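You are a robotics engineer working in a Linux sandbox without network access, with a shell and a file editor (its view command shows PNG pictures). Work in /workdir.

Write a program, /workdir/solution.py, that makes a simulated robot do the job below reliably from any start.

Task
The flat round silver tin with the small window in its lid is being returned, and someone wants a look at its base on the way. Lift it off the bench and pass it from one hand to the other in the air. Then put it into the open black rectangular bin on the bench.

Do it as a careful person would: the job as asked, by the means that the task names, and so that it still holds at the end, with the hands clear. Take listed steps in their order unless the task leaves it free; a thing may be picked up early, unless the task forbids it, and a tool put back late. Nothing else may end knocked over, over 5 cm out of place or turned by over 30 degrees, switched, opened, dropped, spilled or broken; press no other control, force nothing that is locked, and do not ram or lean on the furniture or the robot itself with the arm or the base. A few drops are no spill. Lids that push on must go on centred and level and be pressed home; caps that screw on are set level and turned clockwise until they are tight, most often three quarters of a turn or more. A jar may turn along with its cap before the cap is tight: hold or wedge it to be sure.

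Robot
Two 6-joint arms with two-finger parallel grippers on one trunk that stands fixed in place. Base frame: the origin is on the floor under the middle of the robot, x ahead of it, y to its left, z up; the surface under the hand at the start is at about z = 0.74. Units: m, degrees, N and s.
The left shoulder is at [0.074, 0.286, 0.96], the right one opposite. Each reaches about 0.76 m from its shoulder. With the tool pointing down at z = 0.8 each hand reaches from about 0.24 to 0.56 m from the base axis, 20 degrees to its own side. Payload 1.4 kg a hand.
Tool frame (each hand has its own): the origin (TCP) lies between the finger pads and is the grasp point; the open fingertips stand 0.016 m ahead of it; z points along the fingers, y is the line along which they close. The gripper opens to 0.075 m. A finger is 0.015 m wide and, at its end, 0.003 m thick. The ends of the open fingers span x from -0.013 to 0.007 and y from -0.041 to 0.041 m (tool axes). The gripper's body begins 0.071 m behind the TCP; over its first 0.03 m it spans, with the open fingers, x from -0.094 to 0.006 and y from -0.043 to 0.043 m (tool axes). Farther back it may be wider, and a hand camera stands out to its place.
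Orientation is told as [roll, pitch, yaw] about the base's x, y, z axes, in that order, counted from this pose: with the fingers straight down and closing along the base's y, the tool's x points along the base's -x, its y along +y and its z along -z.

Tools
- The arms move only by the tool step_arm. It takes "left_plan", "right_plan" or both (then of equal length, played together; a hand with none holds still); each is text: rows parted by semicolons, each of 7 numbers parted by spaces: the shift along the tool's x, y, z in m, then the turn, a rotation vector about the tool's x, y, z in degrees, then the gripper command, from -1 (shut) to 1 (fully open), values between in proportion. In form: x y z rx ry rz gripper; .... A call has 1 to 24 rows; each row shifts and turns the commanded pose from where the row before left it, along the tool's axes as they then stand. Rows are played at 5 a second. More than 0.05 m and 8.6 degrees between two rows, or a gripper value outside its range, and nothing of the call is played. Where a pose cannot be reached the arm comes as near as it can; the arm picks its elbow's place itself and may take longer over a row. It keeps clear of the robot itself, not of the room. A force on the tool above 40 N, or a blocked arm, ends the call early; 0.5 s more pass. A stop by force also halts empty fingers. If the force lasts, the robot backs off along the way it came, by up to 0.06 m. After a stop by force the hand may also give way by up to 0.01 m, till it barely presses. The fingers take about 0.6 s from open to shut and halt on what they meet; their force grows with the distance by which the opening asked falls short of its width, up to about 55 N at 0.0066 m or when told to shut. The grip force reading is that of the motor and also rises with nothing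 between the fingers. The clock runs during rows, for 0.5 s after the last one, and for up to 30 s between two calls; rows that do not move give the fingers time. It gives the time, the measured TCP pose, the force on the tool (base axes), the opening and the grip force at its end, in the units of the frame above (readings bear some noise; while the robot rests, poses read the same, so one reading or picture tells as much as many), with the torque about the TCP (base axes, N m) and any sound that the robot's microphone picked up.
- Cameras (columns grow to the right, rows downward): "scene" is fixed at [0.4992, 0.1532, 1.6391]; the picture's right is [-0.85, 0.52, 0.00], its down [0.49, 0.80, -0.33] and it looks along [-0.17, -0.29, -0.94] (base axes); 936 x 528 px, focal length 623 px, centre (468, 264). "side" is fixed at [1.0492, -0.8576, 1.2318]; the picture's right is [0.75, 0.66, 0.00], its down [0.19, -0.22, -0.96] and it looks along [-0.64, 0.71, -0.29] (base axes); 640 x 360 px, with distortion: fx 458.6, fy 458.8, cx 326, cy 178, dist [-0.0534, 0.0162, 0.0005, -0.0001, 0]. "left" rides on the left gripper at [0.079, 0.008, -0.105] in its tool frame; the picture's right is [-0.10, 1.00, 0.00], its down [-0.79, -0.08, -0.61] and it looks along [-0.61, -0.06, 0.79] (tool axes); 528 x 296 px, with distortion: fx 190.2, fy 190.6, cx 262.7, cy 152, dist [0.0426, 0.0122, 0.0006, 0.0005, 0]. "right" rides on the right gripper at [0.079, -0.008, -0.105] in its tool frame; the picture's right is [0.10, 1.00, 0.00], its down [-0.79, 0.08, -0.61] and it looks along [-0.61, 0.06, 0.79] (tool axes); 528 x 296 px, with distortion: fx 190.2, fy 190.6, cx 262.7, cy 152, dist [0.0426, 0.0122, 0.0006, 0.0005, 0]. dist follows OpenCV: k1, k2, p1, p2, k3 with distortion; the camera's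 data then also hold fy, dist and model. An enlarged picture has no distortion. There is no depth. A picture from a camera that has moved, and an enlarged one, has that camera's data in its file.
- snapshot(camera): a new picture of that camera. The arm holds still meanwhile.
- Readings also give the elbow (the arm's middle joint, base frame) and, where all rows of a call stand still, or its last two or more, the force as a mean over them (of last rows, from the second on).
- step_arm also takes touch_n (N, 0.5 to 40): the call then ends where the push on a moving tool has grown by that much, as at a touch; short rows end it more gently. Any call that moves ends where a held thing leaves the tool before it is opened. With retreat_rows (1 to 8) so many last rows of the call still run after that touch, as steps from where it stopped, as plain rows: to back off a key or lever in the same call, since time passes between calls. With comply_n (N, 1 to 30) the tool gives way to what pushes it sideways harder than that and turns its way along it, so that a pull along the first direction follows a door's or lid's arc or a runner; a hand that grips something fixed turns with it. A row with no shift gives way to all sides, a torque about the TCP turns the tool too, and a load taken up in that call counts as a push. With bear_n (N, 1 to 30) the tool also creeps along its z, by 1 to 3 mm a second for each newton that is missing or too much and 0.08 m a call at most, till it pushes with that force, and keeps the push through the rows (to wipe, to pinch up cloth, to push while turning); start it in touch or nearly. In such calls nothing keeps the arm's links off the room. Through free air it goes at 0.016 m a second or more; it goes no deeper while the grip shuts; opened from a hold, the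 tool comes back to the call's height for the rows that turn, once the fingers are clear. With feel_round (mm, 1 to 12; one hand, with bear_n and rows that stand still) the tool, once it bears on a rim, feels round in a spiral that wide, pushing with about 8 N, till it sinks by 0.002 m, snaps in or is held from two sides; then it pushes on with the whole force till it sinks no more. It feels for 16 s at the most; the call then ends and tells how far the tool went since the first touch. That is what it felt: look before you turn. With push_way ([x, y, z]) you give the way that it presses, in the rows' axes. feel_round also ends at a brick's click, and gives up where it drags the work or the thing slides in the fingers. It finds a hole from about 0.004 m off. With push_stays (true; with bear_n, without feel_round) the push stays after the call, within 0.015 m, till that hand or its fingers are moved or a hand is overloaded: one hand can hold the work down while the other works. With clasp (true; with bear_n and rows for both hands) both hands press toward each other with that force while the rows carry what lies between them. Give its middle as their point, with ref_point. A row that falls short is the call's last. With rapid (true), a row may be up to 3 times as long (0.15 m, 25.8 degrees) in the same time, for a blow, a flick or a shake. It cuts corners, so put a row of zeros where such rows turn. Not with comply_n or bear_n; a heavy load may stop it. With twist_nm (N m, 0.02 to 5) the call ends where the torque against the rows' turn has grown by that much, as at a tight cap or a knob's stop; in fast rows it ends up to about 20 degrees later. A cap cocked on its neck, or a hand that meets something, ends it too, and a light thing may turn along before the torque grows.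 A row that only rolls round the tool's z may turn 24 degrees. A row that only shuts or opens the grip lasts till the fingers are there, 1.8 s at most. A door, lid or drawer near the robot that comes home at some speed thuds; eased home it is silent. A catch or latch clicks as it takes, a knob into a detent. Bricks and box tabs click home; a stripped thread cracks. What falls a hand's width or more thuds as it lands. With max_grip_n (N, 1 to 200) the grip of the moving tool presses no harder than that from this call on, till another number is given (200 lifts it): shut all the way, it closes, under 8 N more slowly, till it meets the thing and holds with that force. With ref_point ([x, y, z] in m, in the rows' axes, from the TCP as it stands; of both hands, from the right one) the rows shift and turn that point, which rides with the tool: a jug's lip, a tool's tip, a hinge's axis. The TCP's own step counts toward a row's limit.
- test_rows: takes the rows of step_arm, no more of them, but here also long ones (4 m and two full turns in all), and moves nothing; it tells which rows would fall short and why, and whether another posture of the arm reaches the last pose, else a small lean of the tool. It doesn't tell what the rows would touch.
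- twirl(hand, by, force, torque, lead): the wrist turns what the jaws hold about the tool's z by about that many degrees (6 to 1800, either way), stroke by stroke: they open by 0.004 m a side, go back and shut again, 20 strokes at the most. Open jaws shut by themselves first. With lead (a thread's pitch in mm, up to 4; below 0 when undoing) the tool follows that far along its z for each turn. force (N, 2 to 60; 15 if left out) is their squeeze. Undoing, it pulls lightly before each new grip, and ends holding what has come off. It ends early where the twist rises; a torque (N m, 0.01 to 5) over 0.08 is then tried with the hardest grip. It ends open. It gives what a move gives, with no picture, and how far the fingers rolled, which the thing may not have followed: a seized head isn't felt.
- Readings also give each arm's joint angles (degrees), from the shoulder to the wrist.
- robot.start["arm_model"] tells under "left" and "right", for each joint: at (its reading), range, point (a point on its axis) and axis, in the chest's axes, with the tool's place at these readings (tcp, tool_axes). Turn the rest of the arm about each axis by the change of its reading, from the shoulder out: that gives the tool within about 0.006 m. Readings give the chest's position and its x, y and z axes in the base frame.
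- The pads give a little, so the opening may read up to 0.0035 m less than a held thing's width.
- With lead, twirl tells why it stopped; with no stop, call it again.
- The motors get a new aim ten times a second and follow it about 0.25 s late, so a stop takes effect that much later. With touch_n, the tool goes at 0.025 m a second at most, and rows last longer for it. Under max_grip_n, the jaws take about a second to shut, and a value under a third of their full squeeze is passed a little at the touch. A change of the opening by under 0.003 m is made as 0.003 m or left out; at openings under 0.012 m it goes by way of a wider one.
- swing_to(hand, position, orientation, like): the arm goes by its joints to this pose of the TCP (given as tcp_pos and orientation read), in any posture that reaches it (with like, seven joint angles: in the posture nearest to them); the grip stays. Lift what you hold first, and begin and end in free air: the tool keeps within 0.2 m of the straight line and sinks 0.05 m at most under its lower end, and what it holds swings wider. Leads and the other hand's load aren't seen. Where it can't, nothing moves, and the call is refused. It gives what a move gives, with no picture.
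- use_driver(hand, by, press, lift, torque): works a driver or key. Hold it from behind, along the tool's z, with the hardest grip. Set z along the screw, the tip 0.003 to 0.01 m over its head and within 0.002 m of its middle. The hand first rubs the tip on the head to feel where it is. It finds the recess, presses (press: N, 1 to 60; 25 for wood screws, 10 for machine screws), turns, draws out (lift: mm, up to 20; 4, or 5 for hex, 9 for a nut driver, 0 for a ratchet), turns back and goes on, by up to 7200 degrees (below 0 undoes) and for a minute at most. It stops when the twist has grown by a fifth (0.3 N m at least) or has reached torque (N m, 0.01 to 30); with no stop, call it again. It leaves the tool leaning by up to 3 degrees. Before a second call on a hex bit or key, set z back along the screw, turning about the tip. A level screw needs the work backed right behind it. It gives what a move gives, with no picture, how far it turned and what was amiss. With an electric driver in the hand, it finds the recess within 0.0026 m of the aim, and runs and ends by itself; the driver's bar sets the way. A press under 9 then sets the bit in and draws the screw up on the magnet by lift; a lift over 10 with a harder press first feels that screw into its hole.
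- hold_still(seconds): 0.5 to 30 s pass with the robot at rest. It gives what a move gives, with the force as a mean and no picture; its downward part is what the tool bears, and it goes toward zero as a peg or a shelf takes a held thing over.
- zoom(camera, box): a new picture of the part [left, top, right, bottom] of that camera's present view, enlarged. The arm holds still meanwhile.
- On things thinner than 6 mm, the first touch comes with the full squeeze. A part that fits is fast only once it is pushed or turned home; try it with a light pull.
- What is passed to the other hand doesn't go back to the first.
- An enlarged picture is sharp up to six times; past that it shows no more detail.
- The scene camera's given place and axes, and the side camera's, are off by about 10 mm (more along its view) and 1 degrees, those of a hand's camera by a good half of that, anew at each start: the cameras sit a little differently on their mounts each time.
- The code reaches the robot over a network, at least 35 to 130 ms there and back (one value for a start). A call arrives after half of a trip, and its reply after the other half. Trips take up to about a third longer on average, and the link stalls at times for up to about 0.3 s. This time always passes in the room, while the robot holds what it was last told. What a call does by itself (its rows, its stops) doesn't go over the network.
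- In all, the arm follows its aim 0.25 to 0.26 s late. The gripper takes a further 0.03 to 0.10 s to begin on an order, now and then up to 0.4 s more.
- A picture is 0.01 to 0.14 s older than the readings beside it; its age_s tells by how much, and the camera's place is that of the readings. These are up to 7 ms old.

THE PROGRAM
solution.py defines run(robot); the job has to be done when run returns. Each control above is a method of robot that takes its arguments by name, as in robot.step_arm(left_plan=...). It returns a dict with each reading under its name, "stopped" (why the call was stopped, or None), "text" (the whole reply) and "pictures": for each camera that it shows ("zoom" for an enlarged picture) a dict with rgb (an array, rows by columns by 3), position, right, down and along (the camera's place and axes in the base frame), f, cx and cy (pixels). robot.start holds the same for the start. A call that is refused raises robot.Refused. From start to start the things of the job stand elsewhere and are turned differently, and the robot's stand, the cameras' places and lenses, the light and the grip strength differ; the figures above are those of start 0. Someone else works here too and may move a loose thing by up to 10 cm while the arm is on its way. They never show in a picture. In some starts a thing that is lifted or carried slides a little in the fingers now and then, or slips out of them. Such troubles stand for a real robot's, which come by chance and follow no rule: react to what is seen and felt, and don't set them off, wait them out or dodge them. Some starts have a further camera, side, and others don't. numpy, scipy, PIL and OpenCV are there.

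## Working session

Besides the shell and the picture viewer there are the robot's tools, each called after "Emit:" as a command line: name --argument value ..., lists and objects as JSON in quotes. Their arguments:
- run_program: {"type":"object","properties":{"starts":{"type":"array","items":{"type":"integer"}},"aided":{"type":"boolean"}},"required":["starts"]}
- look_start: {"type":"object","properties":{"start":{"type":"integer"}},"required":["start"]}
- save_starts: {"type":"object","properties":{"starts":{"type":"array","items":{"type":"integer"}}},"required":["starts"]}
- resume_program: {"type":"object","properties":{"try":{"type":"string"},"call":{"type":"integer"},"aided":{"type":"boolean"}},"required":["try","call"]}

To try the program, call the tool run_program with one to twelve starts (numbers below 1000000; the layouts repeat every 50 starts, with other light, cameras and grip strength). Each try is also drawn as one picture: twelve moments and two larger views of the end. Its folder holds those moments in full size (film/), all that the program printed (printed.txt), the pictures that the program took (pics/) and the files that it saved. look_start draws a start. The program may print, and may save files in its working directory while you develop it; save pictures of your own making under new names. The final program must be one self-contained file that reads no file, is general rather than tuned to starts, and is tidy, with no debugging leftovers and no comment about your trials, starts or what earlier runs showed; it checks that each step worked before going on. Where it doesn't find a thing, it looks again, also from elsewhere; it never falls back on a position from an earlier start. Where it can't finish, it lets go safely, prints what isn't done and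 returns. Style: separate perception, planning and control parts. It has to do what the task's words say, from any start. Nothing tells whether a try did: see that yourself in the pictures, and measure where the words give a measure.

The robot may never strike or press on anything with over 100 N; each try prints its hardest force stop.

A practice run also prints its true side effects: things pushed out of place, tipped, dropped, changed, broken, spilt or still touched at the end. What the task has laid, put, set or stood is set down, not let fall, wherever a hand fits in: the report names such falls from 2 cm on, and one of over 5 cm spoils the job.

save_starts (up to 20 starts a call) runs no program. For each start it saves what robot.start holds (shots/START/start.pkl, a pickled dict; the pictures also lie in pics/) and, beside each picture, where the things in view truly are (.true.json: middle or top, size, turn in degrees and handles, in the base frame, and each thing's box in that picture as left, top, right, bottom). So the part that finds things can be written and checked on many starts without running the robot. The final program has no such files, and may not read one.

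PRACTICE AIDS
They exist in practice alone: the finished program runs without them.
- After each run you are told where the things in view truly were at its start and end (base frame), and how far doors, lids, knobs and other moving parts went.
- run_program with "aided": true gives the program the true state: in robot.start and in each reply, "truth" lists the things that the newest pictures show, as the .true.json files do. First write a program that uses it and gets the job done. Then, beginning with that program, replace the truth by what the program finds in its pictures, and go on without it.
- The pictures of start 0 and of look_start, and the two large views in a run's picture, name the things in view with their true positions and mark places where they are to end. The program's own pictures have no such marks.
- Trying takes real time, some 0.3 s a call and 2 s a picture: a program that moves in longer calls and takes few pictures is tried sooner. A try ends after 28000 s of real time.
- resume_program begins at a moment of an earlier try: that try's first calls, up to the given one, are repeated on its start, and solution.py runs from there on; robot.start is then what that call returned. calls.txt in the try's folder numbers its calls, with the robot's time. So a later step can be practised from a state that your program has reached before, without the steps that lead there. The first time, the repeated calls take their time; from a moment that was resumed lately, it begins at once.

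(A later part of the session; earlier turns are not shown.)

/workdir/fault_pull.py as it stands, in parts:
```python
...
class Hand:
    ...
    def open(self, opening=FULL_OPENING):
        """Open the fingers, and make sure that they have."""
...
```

Emit:
run_program --starts '[1034,1047,1013,1016,1041,1042,1018,1046,1020,1045,1039,1035]' --aided false

```text
start 1034: the program ran to its end; ended at 88 s after 65 calls; force stops 0; side effects: none; picture: runs/054_start1034/film.png
truly, at the start (base frame, m): desiccant tin middle [0.575, -0.202, 0.752], turned -156.0 degrees; returns bin middle [0.488, 0.066, 0.775], turned 28.0 degrees; keystone jack middle [0.567, -0.451, 0.755], turned -107.0 degrees; keystone jack middle [0.571, -0.487, 0.755], turned -114.0 degrees; keystone jack middle [0.566, -0.42, 0.755], turned -98.0 degrees
truly, at the end (base frame, m): desiccant tin middle [0.495, 0.032, 0.756], turned -34.0 degrees; returns bin middle [0.488, 0.066, 0.775], turned 28.0 degrees; white test lead middle [0.551, 0.374, 0.743]; lithium cell middle [0.568, -0.32, 0.749], turned -83.0 degrees; keystone jack middle [0.566, -0.42, 0.755], turned -98.0 degrees; keystone jack middle [0.567, -0.451, 0.755], turned -107.0 degrees; white lead second plug middle [0.532, 0.523, 0.746], turned 0.0 degrees; lithium cell middle [0.612, -0.32, 0.749], turned -88.0 degrees; keystone jack middle [0.571, -0.487, 0.755], turned -114.0 degrees; white lead first plug middle [0.572, 0.498, 0.746], turned 0.0 degrees; green test lead middle [0.621, 0.374, 0.743]; keystone jack middle [0.618, -0.422, 0.755], turned -108.0 degrees; keystone jack middle [0.616, -0.455, 0.755], turned -97.0 degrees; jacks bin middle [0.615, -0.46, 0.762], turned -90.0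 degrees; lithium cell middle [0.656, -0.32, 0.749], turned -93.0 degrees; keystone jack middle [0.62, -0.491, 0.755], turned -65.0 degrees
truly, parts that move: cell tester test button slides from 0 (shut) to 3 (open) mm: -0 at the start, -0 to -0 on the way, -0 at the end; insert press power switch turns from -24 (shut) to 24 (open) degrees: -24 at the start, -24 to -24 on the way, -24 at the end; insert press handle slides from 0 (shut) to 62 (open) mm: -0 at the start, -0 to -0 on the way, -0 at the end
Done: the tin was passed from hand to hand and lies in the bin.

start 1047: the program ran to its end; ended at 86 s after 66 calls; force stops 0; side effects: none; picture: runs/054_start1047/film.png
truly, at the start (base frame, m): desiccant tin middle [0.551, -0.087, 0.752], turned -65.0 degrees; returns bin middle [0.411, 0.136, 0.775], turned -60.0 degrees; lithium cell middle [0.518, -0.32, 0.749], turned -83.0 degrees; white test lead middle [0.501, 0.374, 0.743]; lithium cell middle [0.562, -0.32, 0.749], turned -88.0 degrees; keystone jack middle [0.516, -0.42, 0.755], turned -98.0 degrees; lithium cell middle [0.606, -0.32, 0.749], turned -93.0 degrees; green test lead middle [0.571, 0.374, 0.743]; keystone jack middle [0.517, -0.451, 0.755], turned -107.0 degrees
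truly, at the end (base frame, m): desiccant tin middle [0.471, 0.145, 0.756], turned 88.0 degrees; returns bin middle [0.411, 0.136, 0.775], turned -60.0 degrees; lithium cell middle [0.518, -0.32, 0.749], turned -83.0 degrees; white test lead middle [0.501, 0.374, 0.743]; keystone jack middle [0.516, -0.42, 0.755], turned -98.0 degrees; keystone jack middle [0.517, -0.451, 0.755], turned -107.0 degrees; lithium cell middle [0.562, -0.32, 0.749], turned -88.0 degrees; keystone jack middle [0.521, -0.487, 0.755], turned -114.0 degrees; keystone jack middle [0.568, -0.422, 0.755], turned -108.0 degrees; white lead second plug middle [0.482, 0.523, 0.746], turned 0.0 degrees; green test lead middle [0.571, 0.374, 0.743]; keystone jack middle [0.566, -0.455, 0.755], turned -97.0 degrees; jacks bin middle [0.565, -0.46, 0.762], turned -90.0 degrees; white lead first plug middle [0.522, 0.498, 0.746], turned 0.0 degrees; lithium cell middle [0.606, -0.32, 0.749], turned -93.0 degrees; keystone jack middle [0.57, -0.491, 0.755], turned -65.0 degrees
truly, parts that move: insert press power switch turns from -24 (shut) to 24 (open) degrees: -24 at the start, -24 to -24 on the way, -24 at the end; cell tester test button slides from 0 (shut) to 3 (open) mm: -0 at the start, -0 to -0 on the way, -0 at the end; insert press handle slides from 0 (shut) to 62 (open) mm: -0 at the start, -0 to -0 on the way, -0 at the end
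Done: the tin was passed from hand to hand and lies in the bin.

start 1013: the program ran to its end; ended at 87 s after 59 calls; force stops 0; side effects: none; picture: runs/054_start1013/film.png
truly, at the start (base frame, m): desiccant tin middle [0.593, -0.063, 0.752], turned 125.0 degrees; returns bin middle [0.536, 0.09, 0.775], turned -103.0 degrees; white test lead middle [0.551, 0.324, 0.743]; lithium cell middle [0.568, -0.37, 0.749], turned -83.0 degrees; green test lead middle [0.621, 0.324, 0.743]
truly, at the end (base frame, m): desiccant tin middle [0.58, 0.071, 0.756], turned -124.0 degrees; returns bin middle [0.536, 0.09, 0.775], turned -103.0 degrees; white test lead middle [0.551, 0.324, 0.743]; lithium cell middle [0.568, -0.37, 0.749], turned -83.0 degrees; white lead second plug middle [0.532, 0.473, 0.746], turned 0.0 degrees; keystone jack middle [0.566, -0.47, 0.755], turned -98.0 degrees; white lead first plug middle [0.572, 0.448, 0.746], turned 0.0 degrees; lithium cell middle [0.612, -0.37, 0.749], turned -88.0 degrees; keystone jack middle [0.567, -0.501, 0.755], turned -107.0 degrees; green test lead middle [0.621, 0.324, 0.743]; keystone jack middle [0.571, -0.537, 0.755], turned -114.0 degrees; green lead second plug middle [0.602, 0.473, 0.746], turned 0.0 degrees; keystone jack middle [0.618, -0.472, 0.755], turned -108.0 degrees; lithium cell middle [0.656, -0.37, 0.749], turned -93.0 degrees; keystone jack middle [0.616, -0.505, 0.755], turned -97.0 degrees; jacks bin middle [0.615, -0.51, 0.762], turned -90.0 degrees
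truly, parts that move: insert press power switch turns from -24 (shut) to 24 (open) degrees: -24 at the start, -24 to -24 on the way, -24 at the end; insert press handle slides from 0 (shut) to 62 (open) mm: -0 at the start, -0 to -0 on the way, -0 at the end; cell tester test button slides from 0 (shut) to 3 (open) mm: -0 at the start, -0 to -0 on the way, -0 at the end
Done: the tin was passed from hand to hand and lies in the bin.

start 1016: the program ran to its end; ended at 98 s after 73 calls; force stops 0; side effects: none; picture: runs/054_start1016/film.png
truly, at the start (base frame, m): desiccant tin middle [0.438, -0.276, 0.752], turned 48.0 degrees; returns bin middle [0.559, -0.032, 0.775], turned -25.0 degrees; lithium cell middle [0.568, -0.37, 0.749], turned -83.0 degrees; lithium cell middle [0.612, -0.37, 0.749], turned -88.0 degrees; keystone jack middle [0.566, -0.47, 0.755], turned -98.0 degrees; keystone jack middle [0.567, -0.501, 0.755], turned -107.0 degrees; lithium cell middle [0.656, -0.37, 0.749], turned -93.0 degrees
truly, at the end (base frame, m): desiccant tin middle [0.546, -0.092, 0.756], turned 134.0 degrees; returns bin middle [0.559, -0.032, 0.775], turned -25.0 degrees; white test lead middle [0.551, 0.324, 0.743]; lithium cell middle [0.568, -0.37, 0.749], turned -83.0 degrees; white lead second plug middle [0.532, 0.473, 0.746], turned 0.0 degrees; keystone jack middle [0.566, -0.47, 0.755], turned -98.0 degrees; white lead first plug middle [0.572, 0.448, 0.746], turned 0.0 degrees; lithium cell middle [0.612, -0.37, 0.749], turned -88.0 degrees; keystone jack middle [0.567, -0.501, 0.755], turned -107.0 degrees; green test lead middle [0.621, 0.324, 0.743]; green lead second plug middle [0.602, 0.473, 0.746], turned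 0.0 degrees; keystone jack middle [0.571, -0.537, 0.755], turned -114.0 degrees; keystone jack middle [0.618, -0.472, 0.755], turned -108.0 degrees; lithium cell middle [0.656, -0.37, 0.749], turned -93.0 degrees; keystone jack middle [0.616, -0.505, 0.755], turned -97.0 degrees; jacks bin middle [0.615, -0.51, 0.762], turned -90.0 degrees
truly, parts that move: insert press power switch turns from -24 (shut) to 24 (open) degrees: -24 at the start, -24 to -24 on the way, -24 at the end; insert press handle slides from 0 (shut) to 62 (open) mm: -0 at the start, -0 to -0 on the way, -0 at the end
Setback: the tin has moved.
Done: the tin was passed from hand to hand and lies in the bin.

start 1041: the program ran to its end; ended at 89 s after 62 calls; force stops 0; side effects: none; picture: runs/054_start1041/film.png
truly, at the start (base frame, m): desiccant tin middle [0.626, -0.19, 0.752], turned 122.0 degrees; returns bin middle [0.483, 0.028, 0.775], turned -129.0 degrees; lithium cell middle [0.568, -0.32, 0.749], turned -83.0 degrees; lithium cell middle [0.612, -0.32, 0.749], turned -88.0 degrees; keystone jack middle [0.566, -0.42, 0.755], turned -98.0 degrees; keystone jack middle [0.567, -0.451, 0.755], turned -107.0 degrees; lithium cell middle [0.656, -0.32, 0.749], turned -93.0 degrees; keystone jack middle [0.618, -0.422, 0.755], turned -108.0 degrees; keystone jack middle [0.571, -0.487, 0.755], turned -114.0 degrees; keystone jack middle [0.616, -0.455, 0.755], turned -97.0 degrees
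truly, at the end (base frame, m): desiccant tin middle [0.53, -0.001, 0.756], turned -86.0 degrees; returns bin middle [0.483, 0.028, 0.775], turned -129.0 degrees; white test lead middle [0.551, 0.374, 0.743]; lithium cell middle [0.568, -0.32, 0.749], turned -83.0 degrees; keystone jack middle [0.566, -0.42, 0.755], turned -98.0 degrees; keystone jack middle [0.567, -0.451, 0.755], turned -107.0 degrees; lithium cell middle [0.612, -0.32, 0.749], turned -88.0 degrees; keystone jack middle [0.571, -0.487, 0.755], turned -114.0 degrees; white lead second plug middle [0.532, 0.523, 0.746], turned 0.0 degrees; keystone jack middle [0.618, -0.422, 0.755], turned -108.0 degrees; white lead first plug middle [0.572, 0.498, 0.746], turned 0.0 degrees; green test lead middle [0.621, 0.374, 0.743]; keystone jack middle [0.616, -0.455, 0.755], turned -97.0 degrees; jacks bin middle [0.615, -0.46, 0.762], turned -90.0 degrees; lithium cell middle [0.656, -0.32, 0.749], turned -93.0 degrees; keystone jack middle [0.62, -0.491, 0.755], turned -65.0 degrees
truly, parts that move: insert press power switch turns from -24 (shut) to 24 (open) degrees: -24 at the start, -24 to -24 on the way, -24 at the end; cell tester test button slides from 0 (shut) to 3 (open) mm: -0 at the start, -0 to -0 on the way, -0 at the end; insert press handle slides from 0 (shut) to 62 (open) mm: -0 at the start, -0 to -0 on the way, -0 at the end
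Done: the tin was passed from hand to hand and lies in the bin.

start 1042: the program ran to its end; ended at 82 s after 59 calls; force stops 0; side effects: none; picture: runs/054_start1042/film.png
truly, at the start (base frame, m): desiccant tin middle [0.585, -0.172, 0.752], turned -29.0 degrees; returns bin middle [0.517, 0.057, 0.775], turned 135.0 degrees; lithium cell middle [0.568, -0.27, 0.749], turned -83.0 degrees; keystone jack middle [0.566, -0.37, 0.755], turned -98.0 degrees; lithium cell middle [0.612, -0.27, 0.749], turned -88.0 degrees; keystone jack middle [0.567, -0.401, 0.755], turned -107.0 degrees
truly, at the end (base frame, m): desiccant tin middle [0.499, 0.013, 0.756], turned 46.0 degrees; returns bin middle [0.517, 0.057, 0.775], turned 135.0 degrees; keystone jack middle [0.566, -0.37, 0.755], turned -98.0 degrees; keystone jack middle [0.567, -0.401, 0.755], turned -107.0 degrees; lithium cell middle [0.568, -0.27, 0.749], turned -83.0 degrees; white test lead middle [0.551, 0.424, 0.743]; keystone jack middle [0.571, -0.437, 0.755], turned -114.0 degrees; keystone jack middle [0.618, -0.372, 0.755], turned -108.0 degrees; lithium cell middle [0.612, -0.27, 0.749], turned -88.0 degrees; keystone jack middle [0.616, -0.405, 0.755], turned -97.0 degrees; jacks bin middle [0.615, -0.41, 0.762], turned -90.0 degrees; keystone jack middle [0.62, -0.441, 0.755], turned -65.0 degrees; green test lead middle [0.621, 0.424, 0.743]; white lead second plug middle [0.532, 0.573, 0.746], turned 0.0 degrees; lithium cell middle [0.656, -0.27, 0.749], turned -93.0 degrees; white lead first plug middle [0.572, 0.548, 0.746], turned 0.0 degrees
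truly, parts that move: cell tester test button slides from 0 (shut) to 3 (open) mm: -0 at the start, -0 to -0 on the way, -0 at the end; insert press power switch turns from -24 (shut) to 24 (open) degrees: -24 at the start, -24 to -24 on the way, -24 at the end; insert press handle slides from 0 (shut) to 62 (open) mm: -0 at the start, -0 to -0 on the way, -0 at the end
Done: the tin was passed from hand to hand and lies in the bin.

start 1018: the program ran to its end; ended at 87 s after 63 calls; force stops 0; side effects: none; picture: runs/054_start1018/film.png
truly, at the start (base frame, m): desiccant tin middle [0.673, -0.221, 0.752], turned 149.0 degrees; returns bin middle [0.518, 0.011, 0.775], turned 98.0 degrees; lithium cell middle [0.618, -0.37, 0.749], turned -83.0 degrees; lithium cell middle [0.662, -0.37, 0.749], turned -88.0 degrees
truly, at the end (base frame, m): desiccant tin middle [0.568, 0.0, 0.756], turned -51.0 degrees; returns bin middle [0.518, 0.011, 0.775], turned 98.0 degrees; white test lead middle [0.601, 0.324, 0.743]; lithium cell middle [0.618, -0.37, 0.749], turned -83.0 degrees; white lead second plug middle [0.582, 0.473, 0.746], turned 0.0 degrees; keystone jack middle [0.616, -0.47, 0.755], turned -98.0 degrees; white lead first plug middle [0.622, 0.448, 0.746], turned 0.0 degrees; keystone jack middle [0.617, -0.501, 0.755], turned -107.0 degrees; lithium cell middle [0.662, -0.37, 0.749], turned -88.0 degrees; green test lead middle [0.671, 0.324, 0.743]; keystone jack middle [0.621, -0.538, 0.755], turned -114.0 degrees; green lead second plug middle [0.652, 0.473, 0.746], turned 0.0 degrees; keystone jack middle [0.668, -0.472, 0.755], turned -108.0 degrees; keystone jack middle [0.666, -0.505, 0.755], turned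 -97.0 degrees; lithium cell middle [0.706, -0.37, 0.749], turned -93.0 degrees; jacks bin middle [0.665, -0.51, 0.762], turned -90.0 degrees
truly, parts that move: insert press power switch turns from -24 (shut) to 24 (open) degrees: -24 at the start, -24 to -24 on the way, -24 at the end; cell tester test button slides from 0 (shut) to 3 (open) mm: -0 at the start, -0 to -0 on the way, -0 at the end; insert press handle slides from 0 (shut) to 62 (open) mm: -0 at the start, -0 to -0 on the way, -0 at the end
Done: the tin was passed from hand to hand and lies in the bin.

start 1046: the program ran to its end; ended at 101 s after 71 calls; force stops 0; side effects: none; picture: runs/054_start1046/film.png
truly, at the start (base frame, m): desiccant tin middle [0.647, -0.185, 0.752], turned 34.0 degrees; returns bin middle [0.53, 0.035, 0.775], turned 167.0 degrees; white test lead middle [0.551, 0.324, 0.743]; keystone jack middle [0.566, -0.47, 0.755], turned -98.0 degrees; keystone jack middle [0.567, -0.501, 0.755], turned -107.0 degrees; keystone jack middle [0.571, -0.537, 0.755], turned -114.0 degrees; lithium cell middle [0.568, -0.37, 0.749], turned -83.0 degrees; green test lead middle [0.621, 0.324, 0.743]
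truly, at the end (base frame, m): desiccant tin middle [0.535, -0.003, 0.756], turned 128.0 degrees; returns bin middle [0.53, 0.035, 0.775], turned 167.0 degrees; white test lead middle [0.551, 0.324, 0.743]; lithium cell middle [0.568, -0.37, 0.749], turned -83.0 degrees; white lead second plug middle [0.532, 0.473, 0.746], turned 0.0 degrees; keystone jack middle [0.566, -0.47, 0.755], turned -98.0 degrees; white lead first plug middle [0.572, 0.448, 0.746], turned 0.0 degrees; lithium cell middle [0.612, -0.37, 0.749], turned -88.0 degrees; keystone jack middle [0.567, -0.501, 0.755], turned -107.0 degrees; green test lead middle [0.621, 0.324, 0.743]; green lead second plug middle [0.602, 0.473, 0.746], turned 0.0 degrees; keystone jack middle [0.571, -0.537, 0.755], turned -114.0 degrees; keystone jack middle [0.618, -0.472, 0.755], turned -108.0 degrees; lithium cell middle [0.656, -0.37, 0.749], turned -93.0 degrees; keystone jack middle [0.616, -0.505, 0.755], turned -97.0 degrees; green lead first plug middle [0.642, 0.448, 0.746], turned 0.0 degrees
truly, parts that move: insert press power switch turns from -24 (shut) to 24 (open) degrees: -24 at the start, -24 to -24 on the way, -24 at the end; cell tester test button slides from 0 (shut) to 3 (open) mm: -0 at the start, -0 to -0 on the way, -0 at the end; insert press handle slides from 0 (shut) to 62 (open) mm: -0 at the start, -0 to -0 on the way, -0 at the end
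Setback: the tin has moved.
Done: the tin was passed from hand to hand and lies in the bin.

start 1020: the program ran to its end; ended at 101 s after 82 calls; force stops 0; side effects: none; picture: runs/054_start1020/film.png
truly, at the start (base frame, m): desiccant tin middle [0.555, -0.129, 0.752], turned 161.0 degrees; returns bin middle [0.543, 0.132, 0.775], turned 142.0 degrees; keystone jack middle [0.621, -0.438, 0.755], turned -114.0 degrees; keystone jack middle [0.617, -0.401, 0.755], turned -107.0 degrees
truly, at the end (base frame, m): desiccant tin middle [0.54, 0.089, 0.756], turned -105.0 degrees; returns bin middle [0.543, 0.132, 0.775], turned 142.0 degrees; keystone jack middle [0.617, -0.401, 0.755], turned -107.0 degrees; lithium cell middle [0.618, -0.27, 0.749], turned -83.0 degrees; white test lead middle [0.601, 0.424, 0.743]; keystone jack middle [0.621, -0.438, 0.755], turned -114.0 degrees; keystone jack middle [0.668, -0.372, 0.755], turned -108.0 degrees; lithium cell middle [0.662, -0.27, 0.749], turned -88.0 degrees; keystone jack middle [0.666, -0.405, 0.755], turned -97.0 degrees; jacks bin middle [0.665, -0.41, 0.762], turned -90.0 degrees; keystone jack middle [0.67, -0.441, 0.755], turned -65.0 degrees; white lead second plug middle [0.582, 0.573, 0.746], turned 0.0 degrees; green test lead middle [0.671, 0.424, 0.743]; white lead first plug middle [0.622, 0.548, 0.746], turned 0.0 degrees; lithium cell middle [0.706, -0.27, 0.749], turned -93.0 degrees
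truly, parts that move: insert press power switch turns from -24 (shut) to 24 (open) degrees: -24 at the start, -24 to -24 on the way, -24 at the end; cell tester test button slides from 0 (shut) to 3 (open) mm: -0 at the start, -0 to -0 on the way, -0 at the end; insert press handle slides from 0 (shut) to 62 (open) mm: -0 at the start, -0 to -0 on the way, -0 at the end
Setback: the tin has moved.
Done: the tin was passed from hand to hand and lies in the bin.

start 1045: the program ran to its end; ended at 86 s after 64 calls; force stops 0; side effects: none; picture: runs/054_start1045/film.png
truly, at the start (base frame, m): desiccant tin middle [0.502, -0.069, 0.752], turned 168.0 degrees; returns bin middle [0.635, 0.11, 0.775], turned 84.0 degrees; keystone jack middle [0.617, -0.451, 0.755], turned -107.0 degrees; keystone jack middle [0.616, -0.42, 0.755], turned -98.0 degrees; keystone jack middle [0.621, -0.487, 0.755], turned -114.0 degrees
truly, at the end (base frame, m): desiccant tin middle [0.646, 0.112, 0.756], turned -43.0 degrees; returns bin middle [0.635, 0.11, 0.775], turned 84.0 degrees; white test lead middle [0.601, 0.374, 0.743]; lithium cell middle [0.618, -0.32, 0.749], turned -83.0 degrees; keystone jack middle [0.616, -0.42, 0.755], turned -98.0 degrees; keystone jack middle [0.617, -0.451, 0.755], turned -107.0 degrees; keystone jack middle [0.621, -0.487, 0.755], turned -114.0 degrees; lithium cell middle [0.662, -0.32, 0.749], turned -88.0 degrees; white lead first plug middle [0.622, 0.498, 0.746], turned 0.0 degrees; keystone jack middle [0.668, -0.422, 0.755], turned -108.0 degrees; green test lead middle [0.671, 0.374, 0.743]; keystone jack middle [0.666, -0.454, 0.755], turned -97.0 degrees; jacks bin middle [0.665, -0.46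, 0.762], turned -90.0 degrees; keystone jack middle [0.67, -0.491, 0.755], turned -65.0 degrees; lithium cell middle [0.706, -0.32, 0.749], turned -93.0 degrees; green lead second plug middle [0.652, 0.523, 0.746], turned 0.0 degrees
truly, parts that move: insert press power switch turns from -24 (shut) to 24 (open) degrees: -24 at the start, -24 to -24 on the way, -24 at the end; insert press handle slides from 0 (shut) to 62 (open) mm: -0 at the start, -0 to -0 on the way, -0 at the end; label printer print button slides from 0 (shut) to 3 (open) mm: -0 at the start, -0 to -0 on the way, -0 at the end
Done: the tin was passed from hand to hand and lies in the bin.

start 1039: the program ran to its end; ended at 137 s after 104 calls; force stops 0; side effects: none; picture: runs/054_start1039/film.png
truly, at the start (base frame, m): desiccant tin middle [0.709, -0.017, 0.752], turned -93.0 degrees; returns bin middle [0.586, 0.139, 0.775], turned 176.0 degrees; lithium cell middle [0.618, -0.27, 0.749], turned -83.0 degrees
truly, at the end (base frame, m): desiccant tin middle [0.596, 0.089, 0.756], turned -14.0 degrees; returns bin middle [0.586, 0.139, 0.775], turned 176.0 degrees; keystone jack middle [0.616, -0.37, 0.755], turned -98.0 degrees; keystone jack middle [0.617, -0.401, 0.755], turned -107.0 degrees; lithium cell middle [0.618, -0.27, 0.749], turned -83.0 degrees; white test lead middle [0.601, 0.424, 0.743]; keystone jack middle [0.621, -0.438, 0.755], turned -114.0 degrees; lithium cell middle [0.662, -0.27, 0.749], turned -88.0 degrees; keystone jack middle [0.668, -0.372, 0.755], turned -108.0 degrees; keystone jack middle [0.666, -0.405, 0.755], turned -97.0 degrees; jacks bin middle [0.665, -0.41, 0.762], turned -90.0 degrees; keystone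 jack middle [0.67, -0.441, 0.755], turned -65.0 degrees; green test lead middle [0.671, 0.424, 0.743]; white lead first plug middle [0.622, 0.548, 0.746], turned 0.0 degrees; lithium cell middle [0.706, -0.27, 0.749], turned -93.0 degrees
truly, parts that move: insert press power switch turns from -24 (shut) to 24 (open) degrees: -24 at the start, -24 to -24 on the way, -24 at the end; cell tester test button slides from 0 (shut) to 3 (open) mm: -0 at the start, -0 to -0 on the way, -0 at the end; insert press handle slides from 0 (shut) to 62 (open) mm: -0 at the start, -0 to -0 on the way, -0 at the end
Setback: the right hand can't get to where it is needed.
Setback: the tin slipped out of the right hand.
Done: the tin was passed from hand to hand and lies in the bin.

start 1035: the program ran to its end; ended at 83 s after 60 calls; force stops 0; side effects: none; picture: runs/054_start1035/film.png
truly, at the start (base frame, m): desiccant tin middle [0.371, -0.143, 0.752], turned 38.0 degrees; returns bin middle [0.418, 0.131, 0.775], turned -120.0 degrees; lithium cell middle [0.518, -0.32, 0.749], turned -83.0 degrees
truly, at the end (base frame, m): desiccant tin middle [0.459, 0.118, 0.756], turned 168.0 degrees; returns bin middle [0.418, 0.131, 0.775], turned -120.0 degrees; white test lead middle [0.501, 0.374, 0.743]; lithium cell middle [0.518, -0.32, 0.749], turned -83.0 degrees; keystone jack middle [0.516, -0.42, 0.755], turned -98.0 degrees; keystone jack middle [0.517, -0.451, 0.755], turned -107.0 degrees; lithium cell middle [0.562, -0.32, 0.749], turned -88.0 degrees; keystone jack middle [0.521, -0.487, 0.755], turned -114.0 degrees; keystone jack middle [0.568, -0.422, 0.755], turned -108.0 degrees; white lead second plug middle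 [0.482, 0.523, 0.746], turned 0.0 degrees; green test lead middle [0.571, 0.374, 0.743]; white lead first plug middle [0.522, 0.498, 0.746], turned 0.0 degrees; keystone jack middle [0.566, -0.455, 0.755], turned -97.0 degrees; jacks bin middle [0.565, -0.46, 0.762], turned -90.0 degrees; lithium cell middle [0.606, -0.32, 0.749], turned -93.0 degrees; keystone jack middle [0.57, -0.491, 0.755], turned -65.0 degrees
truly, parts that move: insert press power switch turns from -24 (shut) to 24 (open) degrees: -24 at the start, -24 to -24 on the way, -24 at the end; insert press handle slides from 0 (shut) to 62 (open) mm: -0 at the start, -0 to -0 on the way, -0 at the end; cell tester test button slides from 0 (shut) to 3 (open) mm: -0 at the start, -0 to -0 on the way, -0 at the end
Done: the tin was passed from hand to hand and lies in the bin.
```

```bash
cd /workdir && cat > /tmp/passes.py <<'E'
import glob,os,sys
from PIL import Image, ImageDraw
runs=sorted(sum([glob.glob(f'/workdir/runs/{p}_start*') for p in sys.argv[2:]],[]))
tiles=[]
for r in runs:
    pics=[os.path.basename(p)[:-4] for p in sorted(glob.glob(r+'/pics/*.png'))]
    pics=[p for p in pics if not p.startswith('000')]
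    for i in range(len(pics)-5):
        a,b=pics[i].split('_')[1],pics[i+1].split('_')[1]
        if {a,b}=={'left','right'} and all(p.endswith(b) for p in pics[i+1:i+5]):
            for k in (4,5):
                im=Image.open(f'{r}/pics/{pics[i+k]}.png').convert('RGB').resize((528,296)).crop((150,40,380,240))
                im=im.point(lambda v:int(255*(v/255)**0.75))
                ImageDraw.Draw(im).text((3,3),r.split('start')[1]+' '+pics[i+k],fill=(255,255,0))
                tiles.append(im)
cols=8; rows=(len(tiles)+cols-1)//cols
M=Image.new('RGB',(230*cols,200*rows))
for i,t in enumerate(tiles): M.paste(t,((i%cols)*230,(i//cols)*200))
M.save(sys.argv[1]); print(len(tiles)//2)
E
python3 /tmp/passes.py /tmp/passes.png 054; cat runs/054_start1039/calls.txt | head -50 | tr '\n' ';'
```

```text
12
1 2.5 s step_arm;2 4.1 s step_arm;3 4.3 s snapshot;4 8.8 s step_arm;5 8.9 s snapshot;6 10.9 s step_arm;7 11.8 s step_arm;8 11.9 s snapshot;9 13.1 s hold_still;10 13.9 s step_arm;11 14.8 s step_arm;12 15.6 s step_arm;13 15.8 s snapshot;14 18.0 s step_arm;15 19.1 s step_arm;16 20.1 s step_arm;17 21.4 s step_arm;18 22.5 s step_arm;19 23.5 s step_arm;20 25.1 s step_arm;21 28.7 s step_arm;22 28.8 s snapshot;23 33.1 s step_arm;24 33.3 s snapshot;25 34.9 s step_arm;26 36.2 s step_arm;27 37.0 s step_arm;28 37.1 s snapshot;29 38.3 s hold_still;30 39.1 s step_arm;31 40.0 s step_arm;32 40.8 s step_arm;33 40.9 s snapshot;34 43.1 s step_arm;35 44.1 s step_arm;36 45.2 s step_arm;37 46.2 s step_arm;38 47.3 s step_arm;39 48.5 s step_arm;40 49.6 s hold_still;41 50.9 s step_arm;42 53.0 s step_arm;43 56.0 s step_arm;44 56.1 s snapshot;45 60.0 s step_arm;46 60.1 s snapshot;47 61.3 s step_arm;48 62.5 s step_arm;49 62.7 s snapshot;50 63.8 s hold_still;
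```

View /tmp/passes.png

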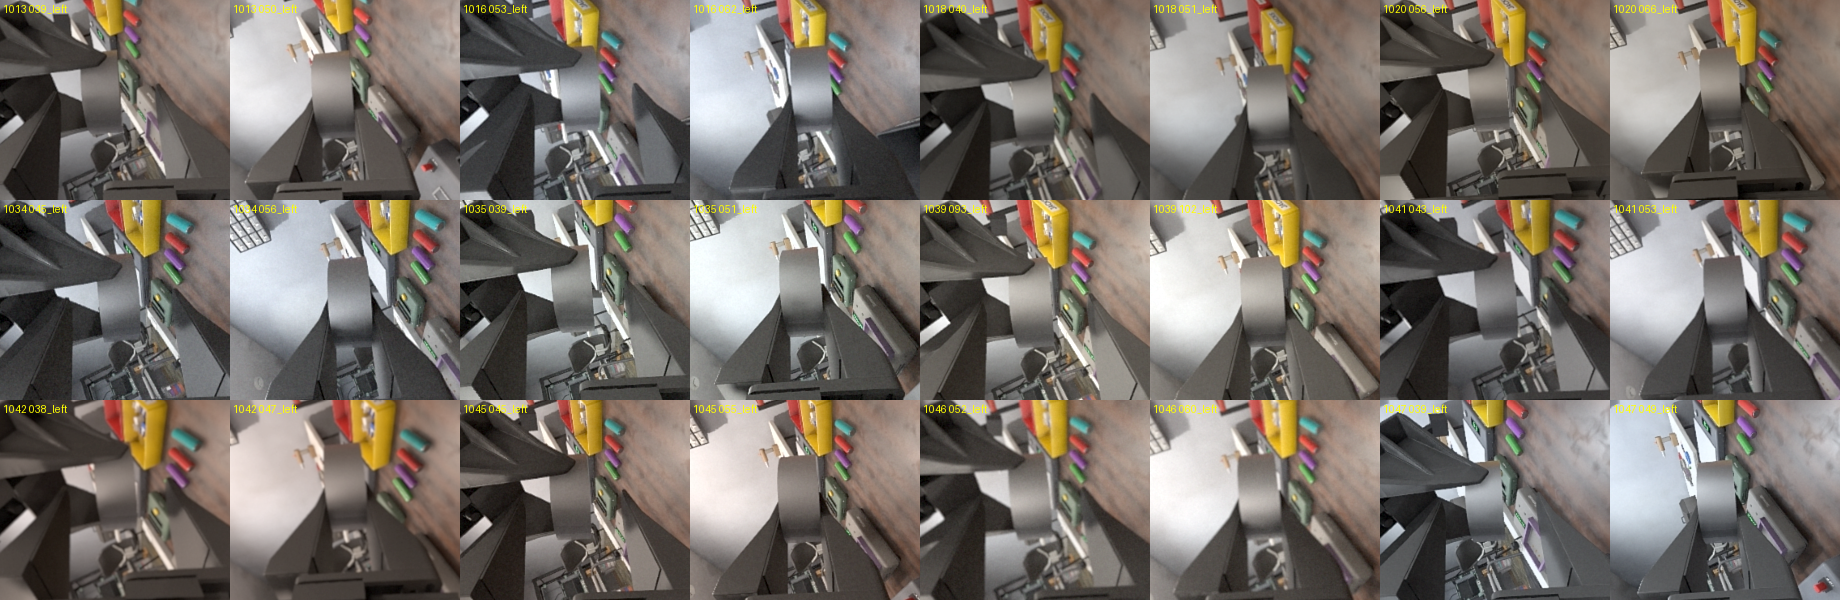

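View /workdir/runs/054_start1039/film.png

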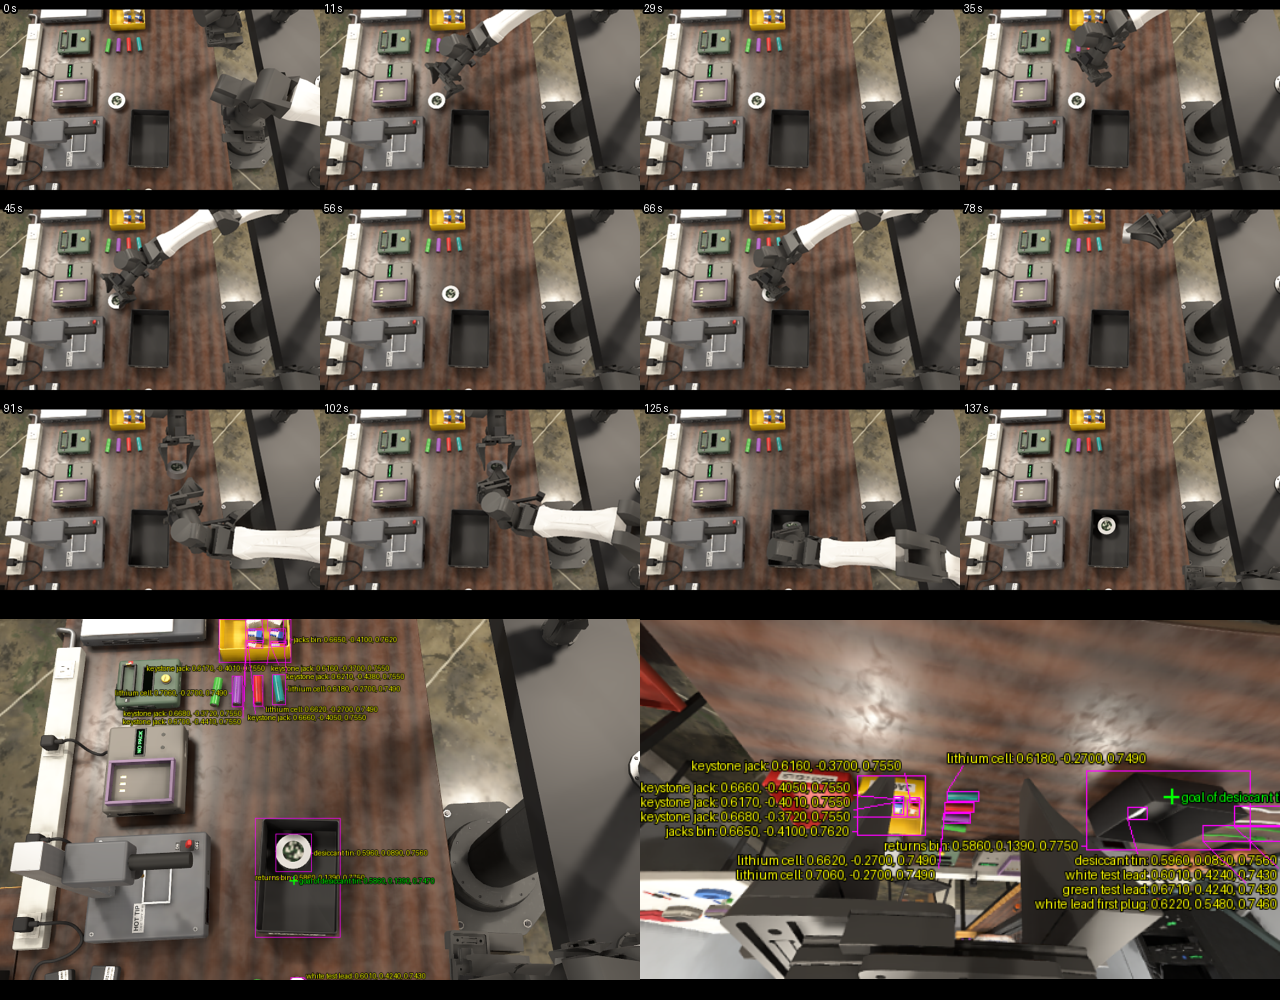

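```bash
cd /workdir && cmp solution.py final_v4.py && echo same && wc -l solution.py && ls
```

```text
same
1455 solution.py
allcases.pkl
bincases.pkl
binset.py
build.sh
cand.py
devlib.py
dv.sh
exp1.py
fault_blind.py
fault_giveup.py
fault_left.py
fault_pass.py
fault_pull.py
fault_repick.py
fault_show.py
fault_switch.py
final_v1.py
final_v2.py
final_v3.py
final_v4.py
fing.py
hb.py
kin.py
lib.py
mkall.py
mkbin.py
mkbin.txt
mont.py
passset.py
pics
placecases.pkl
pm.py
pm2.py
runs
shots
solution.py
src
src_bak010
src_bak015
src_bak022
src_bak030
src_bak038
src_bak053
st.py
start0
summ.py
t1.py
t10.py
t11.py
t12.py
t13.py
t14.py
t15.py
t16.py
t17.py
t18.py
t19.py
t2.py
t20.py
t21.py
t22.py
t23.py
t24.py
t25.py
t26.py
t27.py
t28.py
t29.py
t3.py
t30.py
t31.py
t32.py
t33.py
t34.py
t35.py
t36.py
t37.py
t38.py
t39.py
t4.py
t40.py
t41.py
t42.py
t43.py
t44.py
t45.py
t46.py
t47.py
t48.py
t49.py
t5.py
t50.py
t51.py
t52.py
t53.py
t54.py
t55.py
t56.py
t57.py
t58.py
t59.py
t6.py
t60.py
t61.py
t62.py
t63.py
t64.py
t65.py
t66.py
t67.py
t7.py
t8.py
t9.py
th.py
tk.py
tp1.py
tp2.py
tp3.py
tp4.py
tpl.py
viz
```

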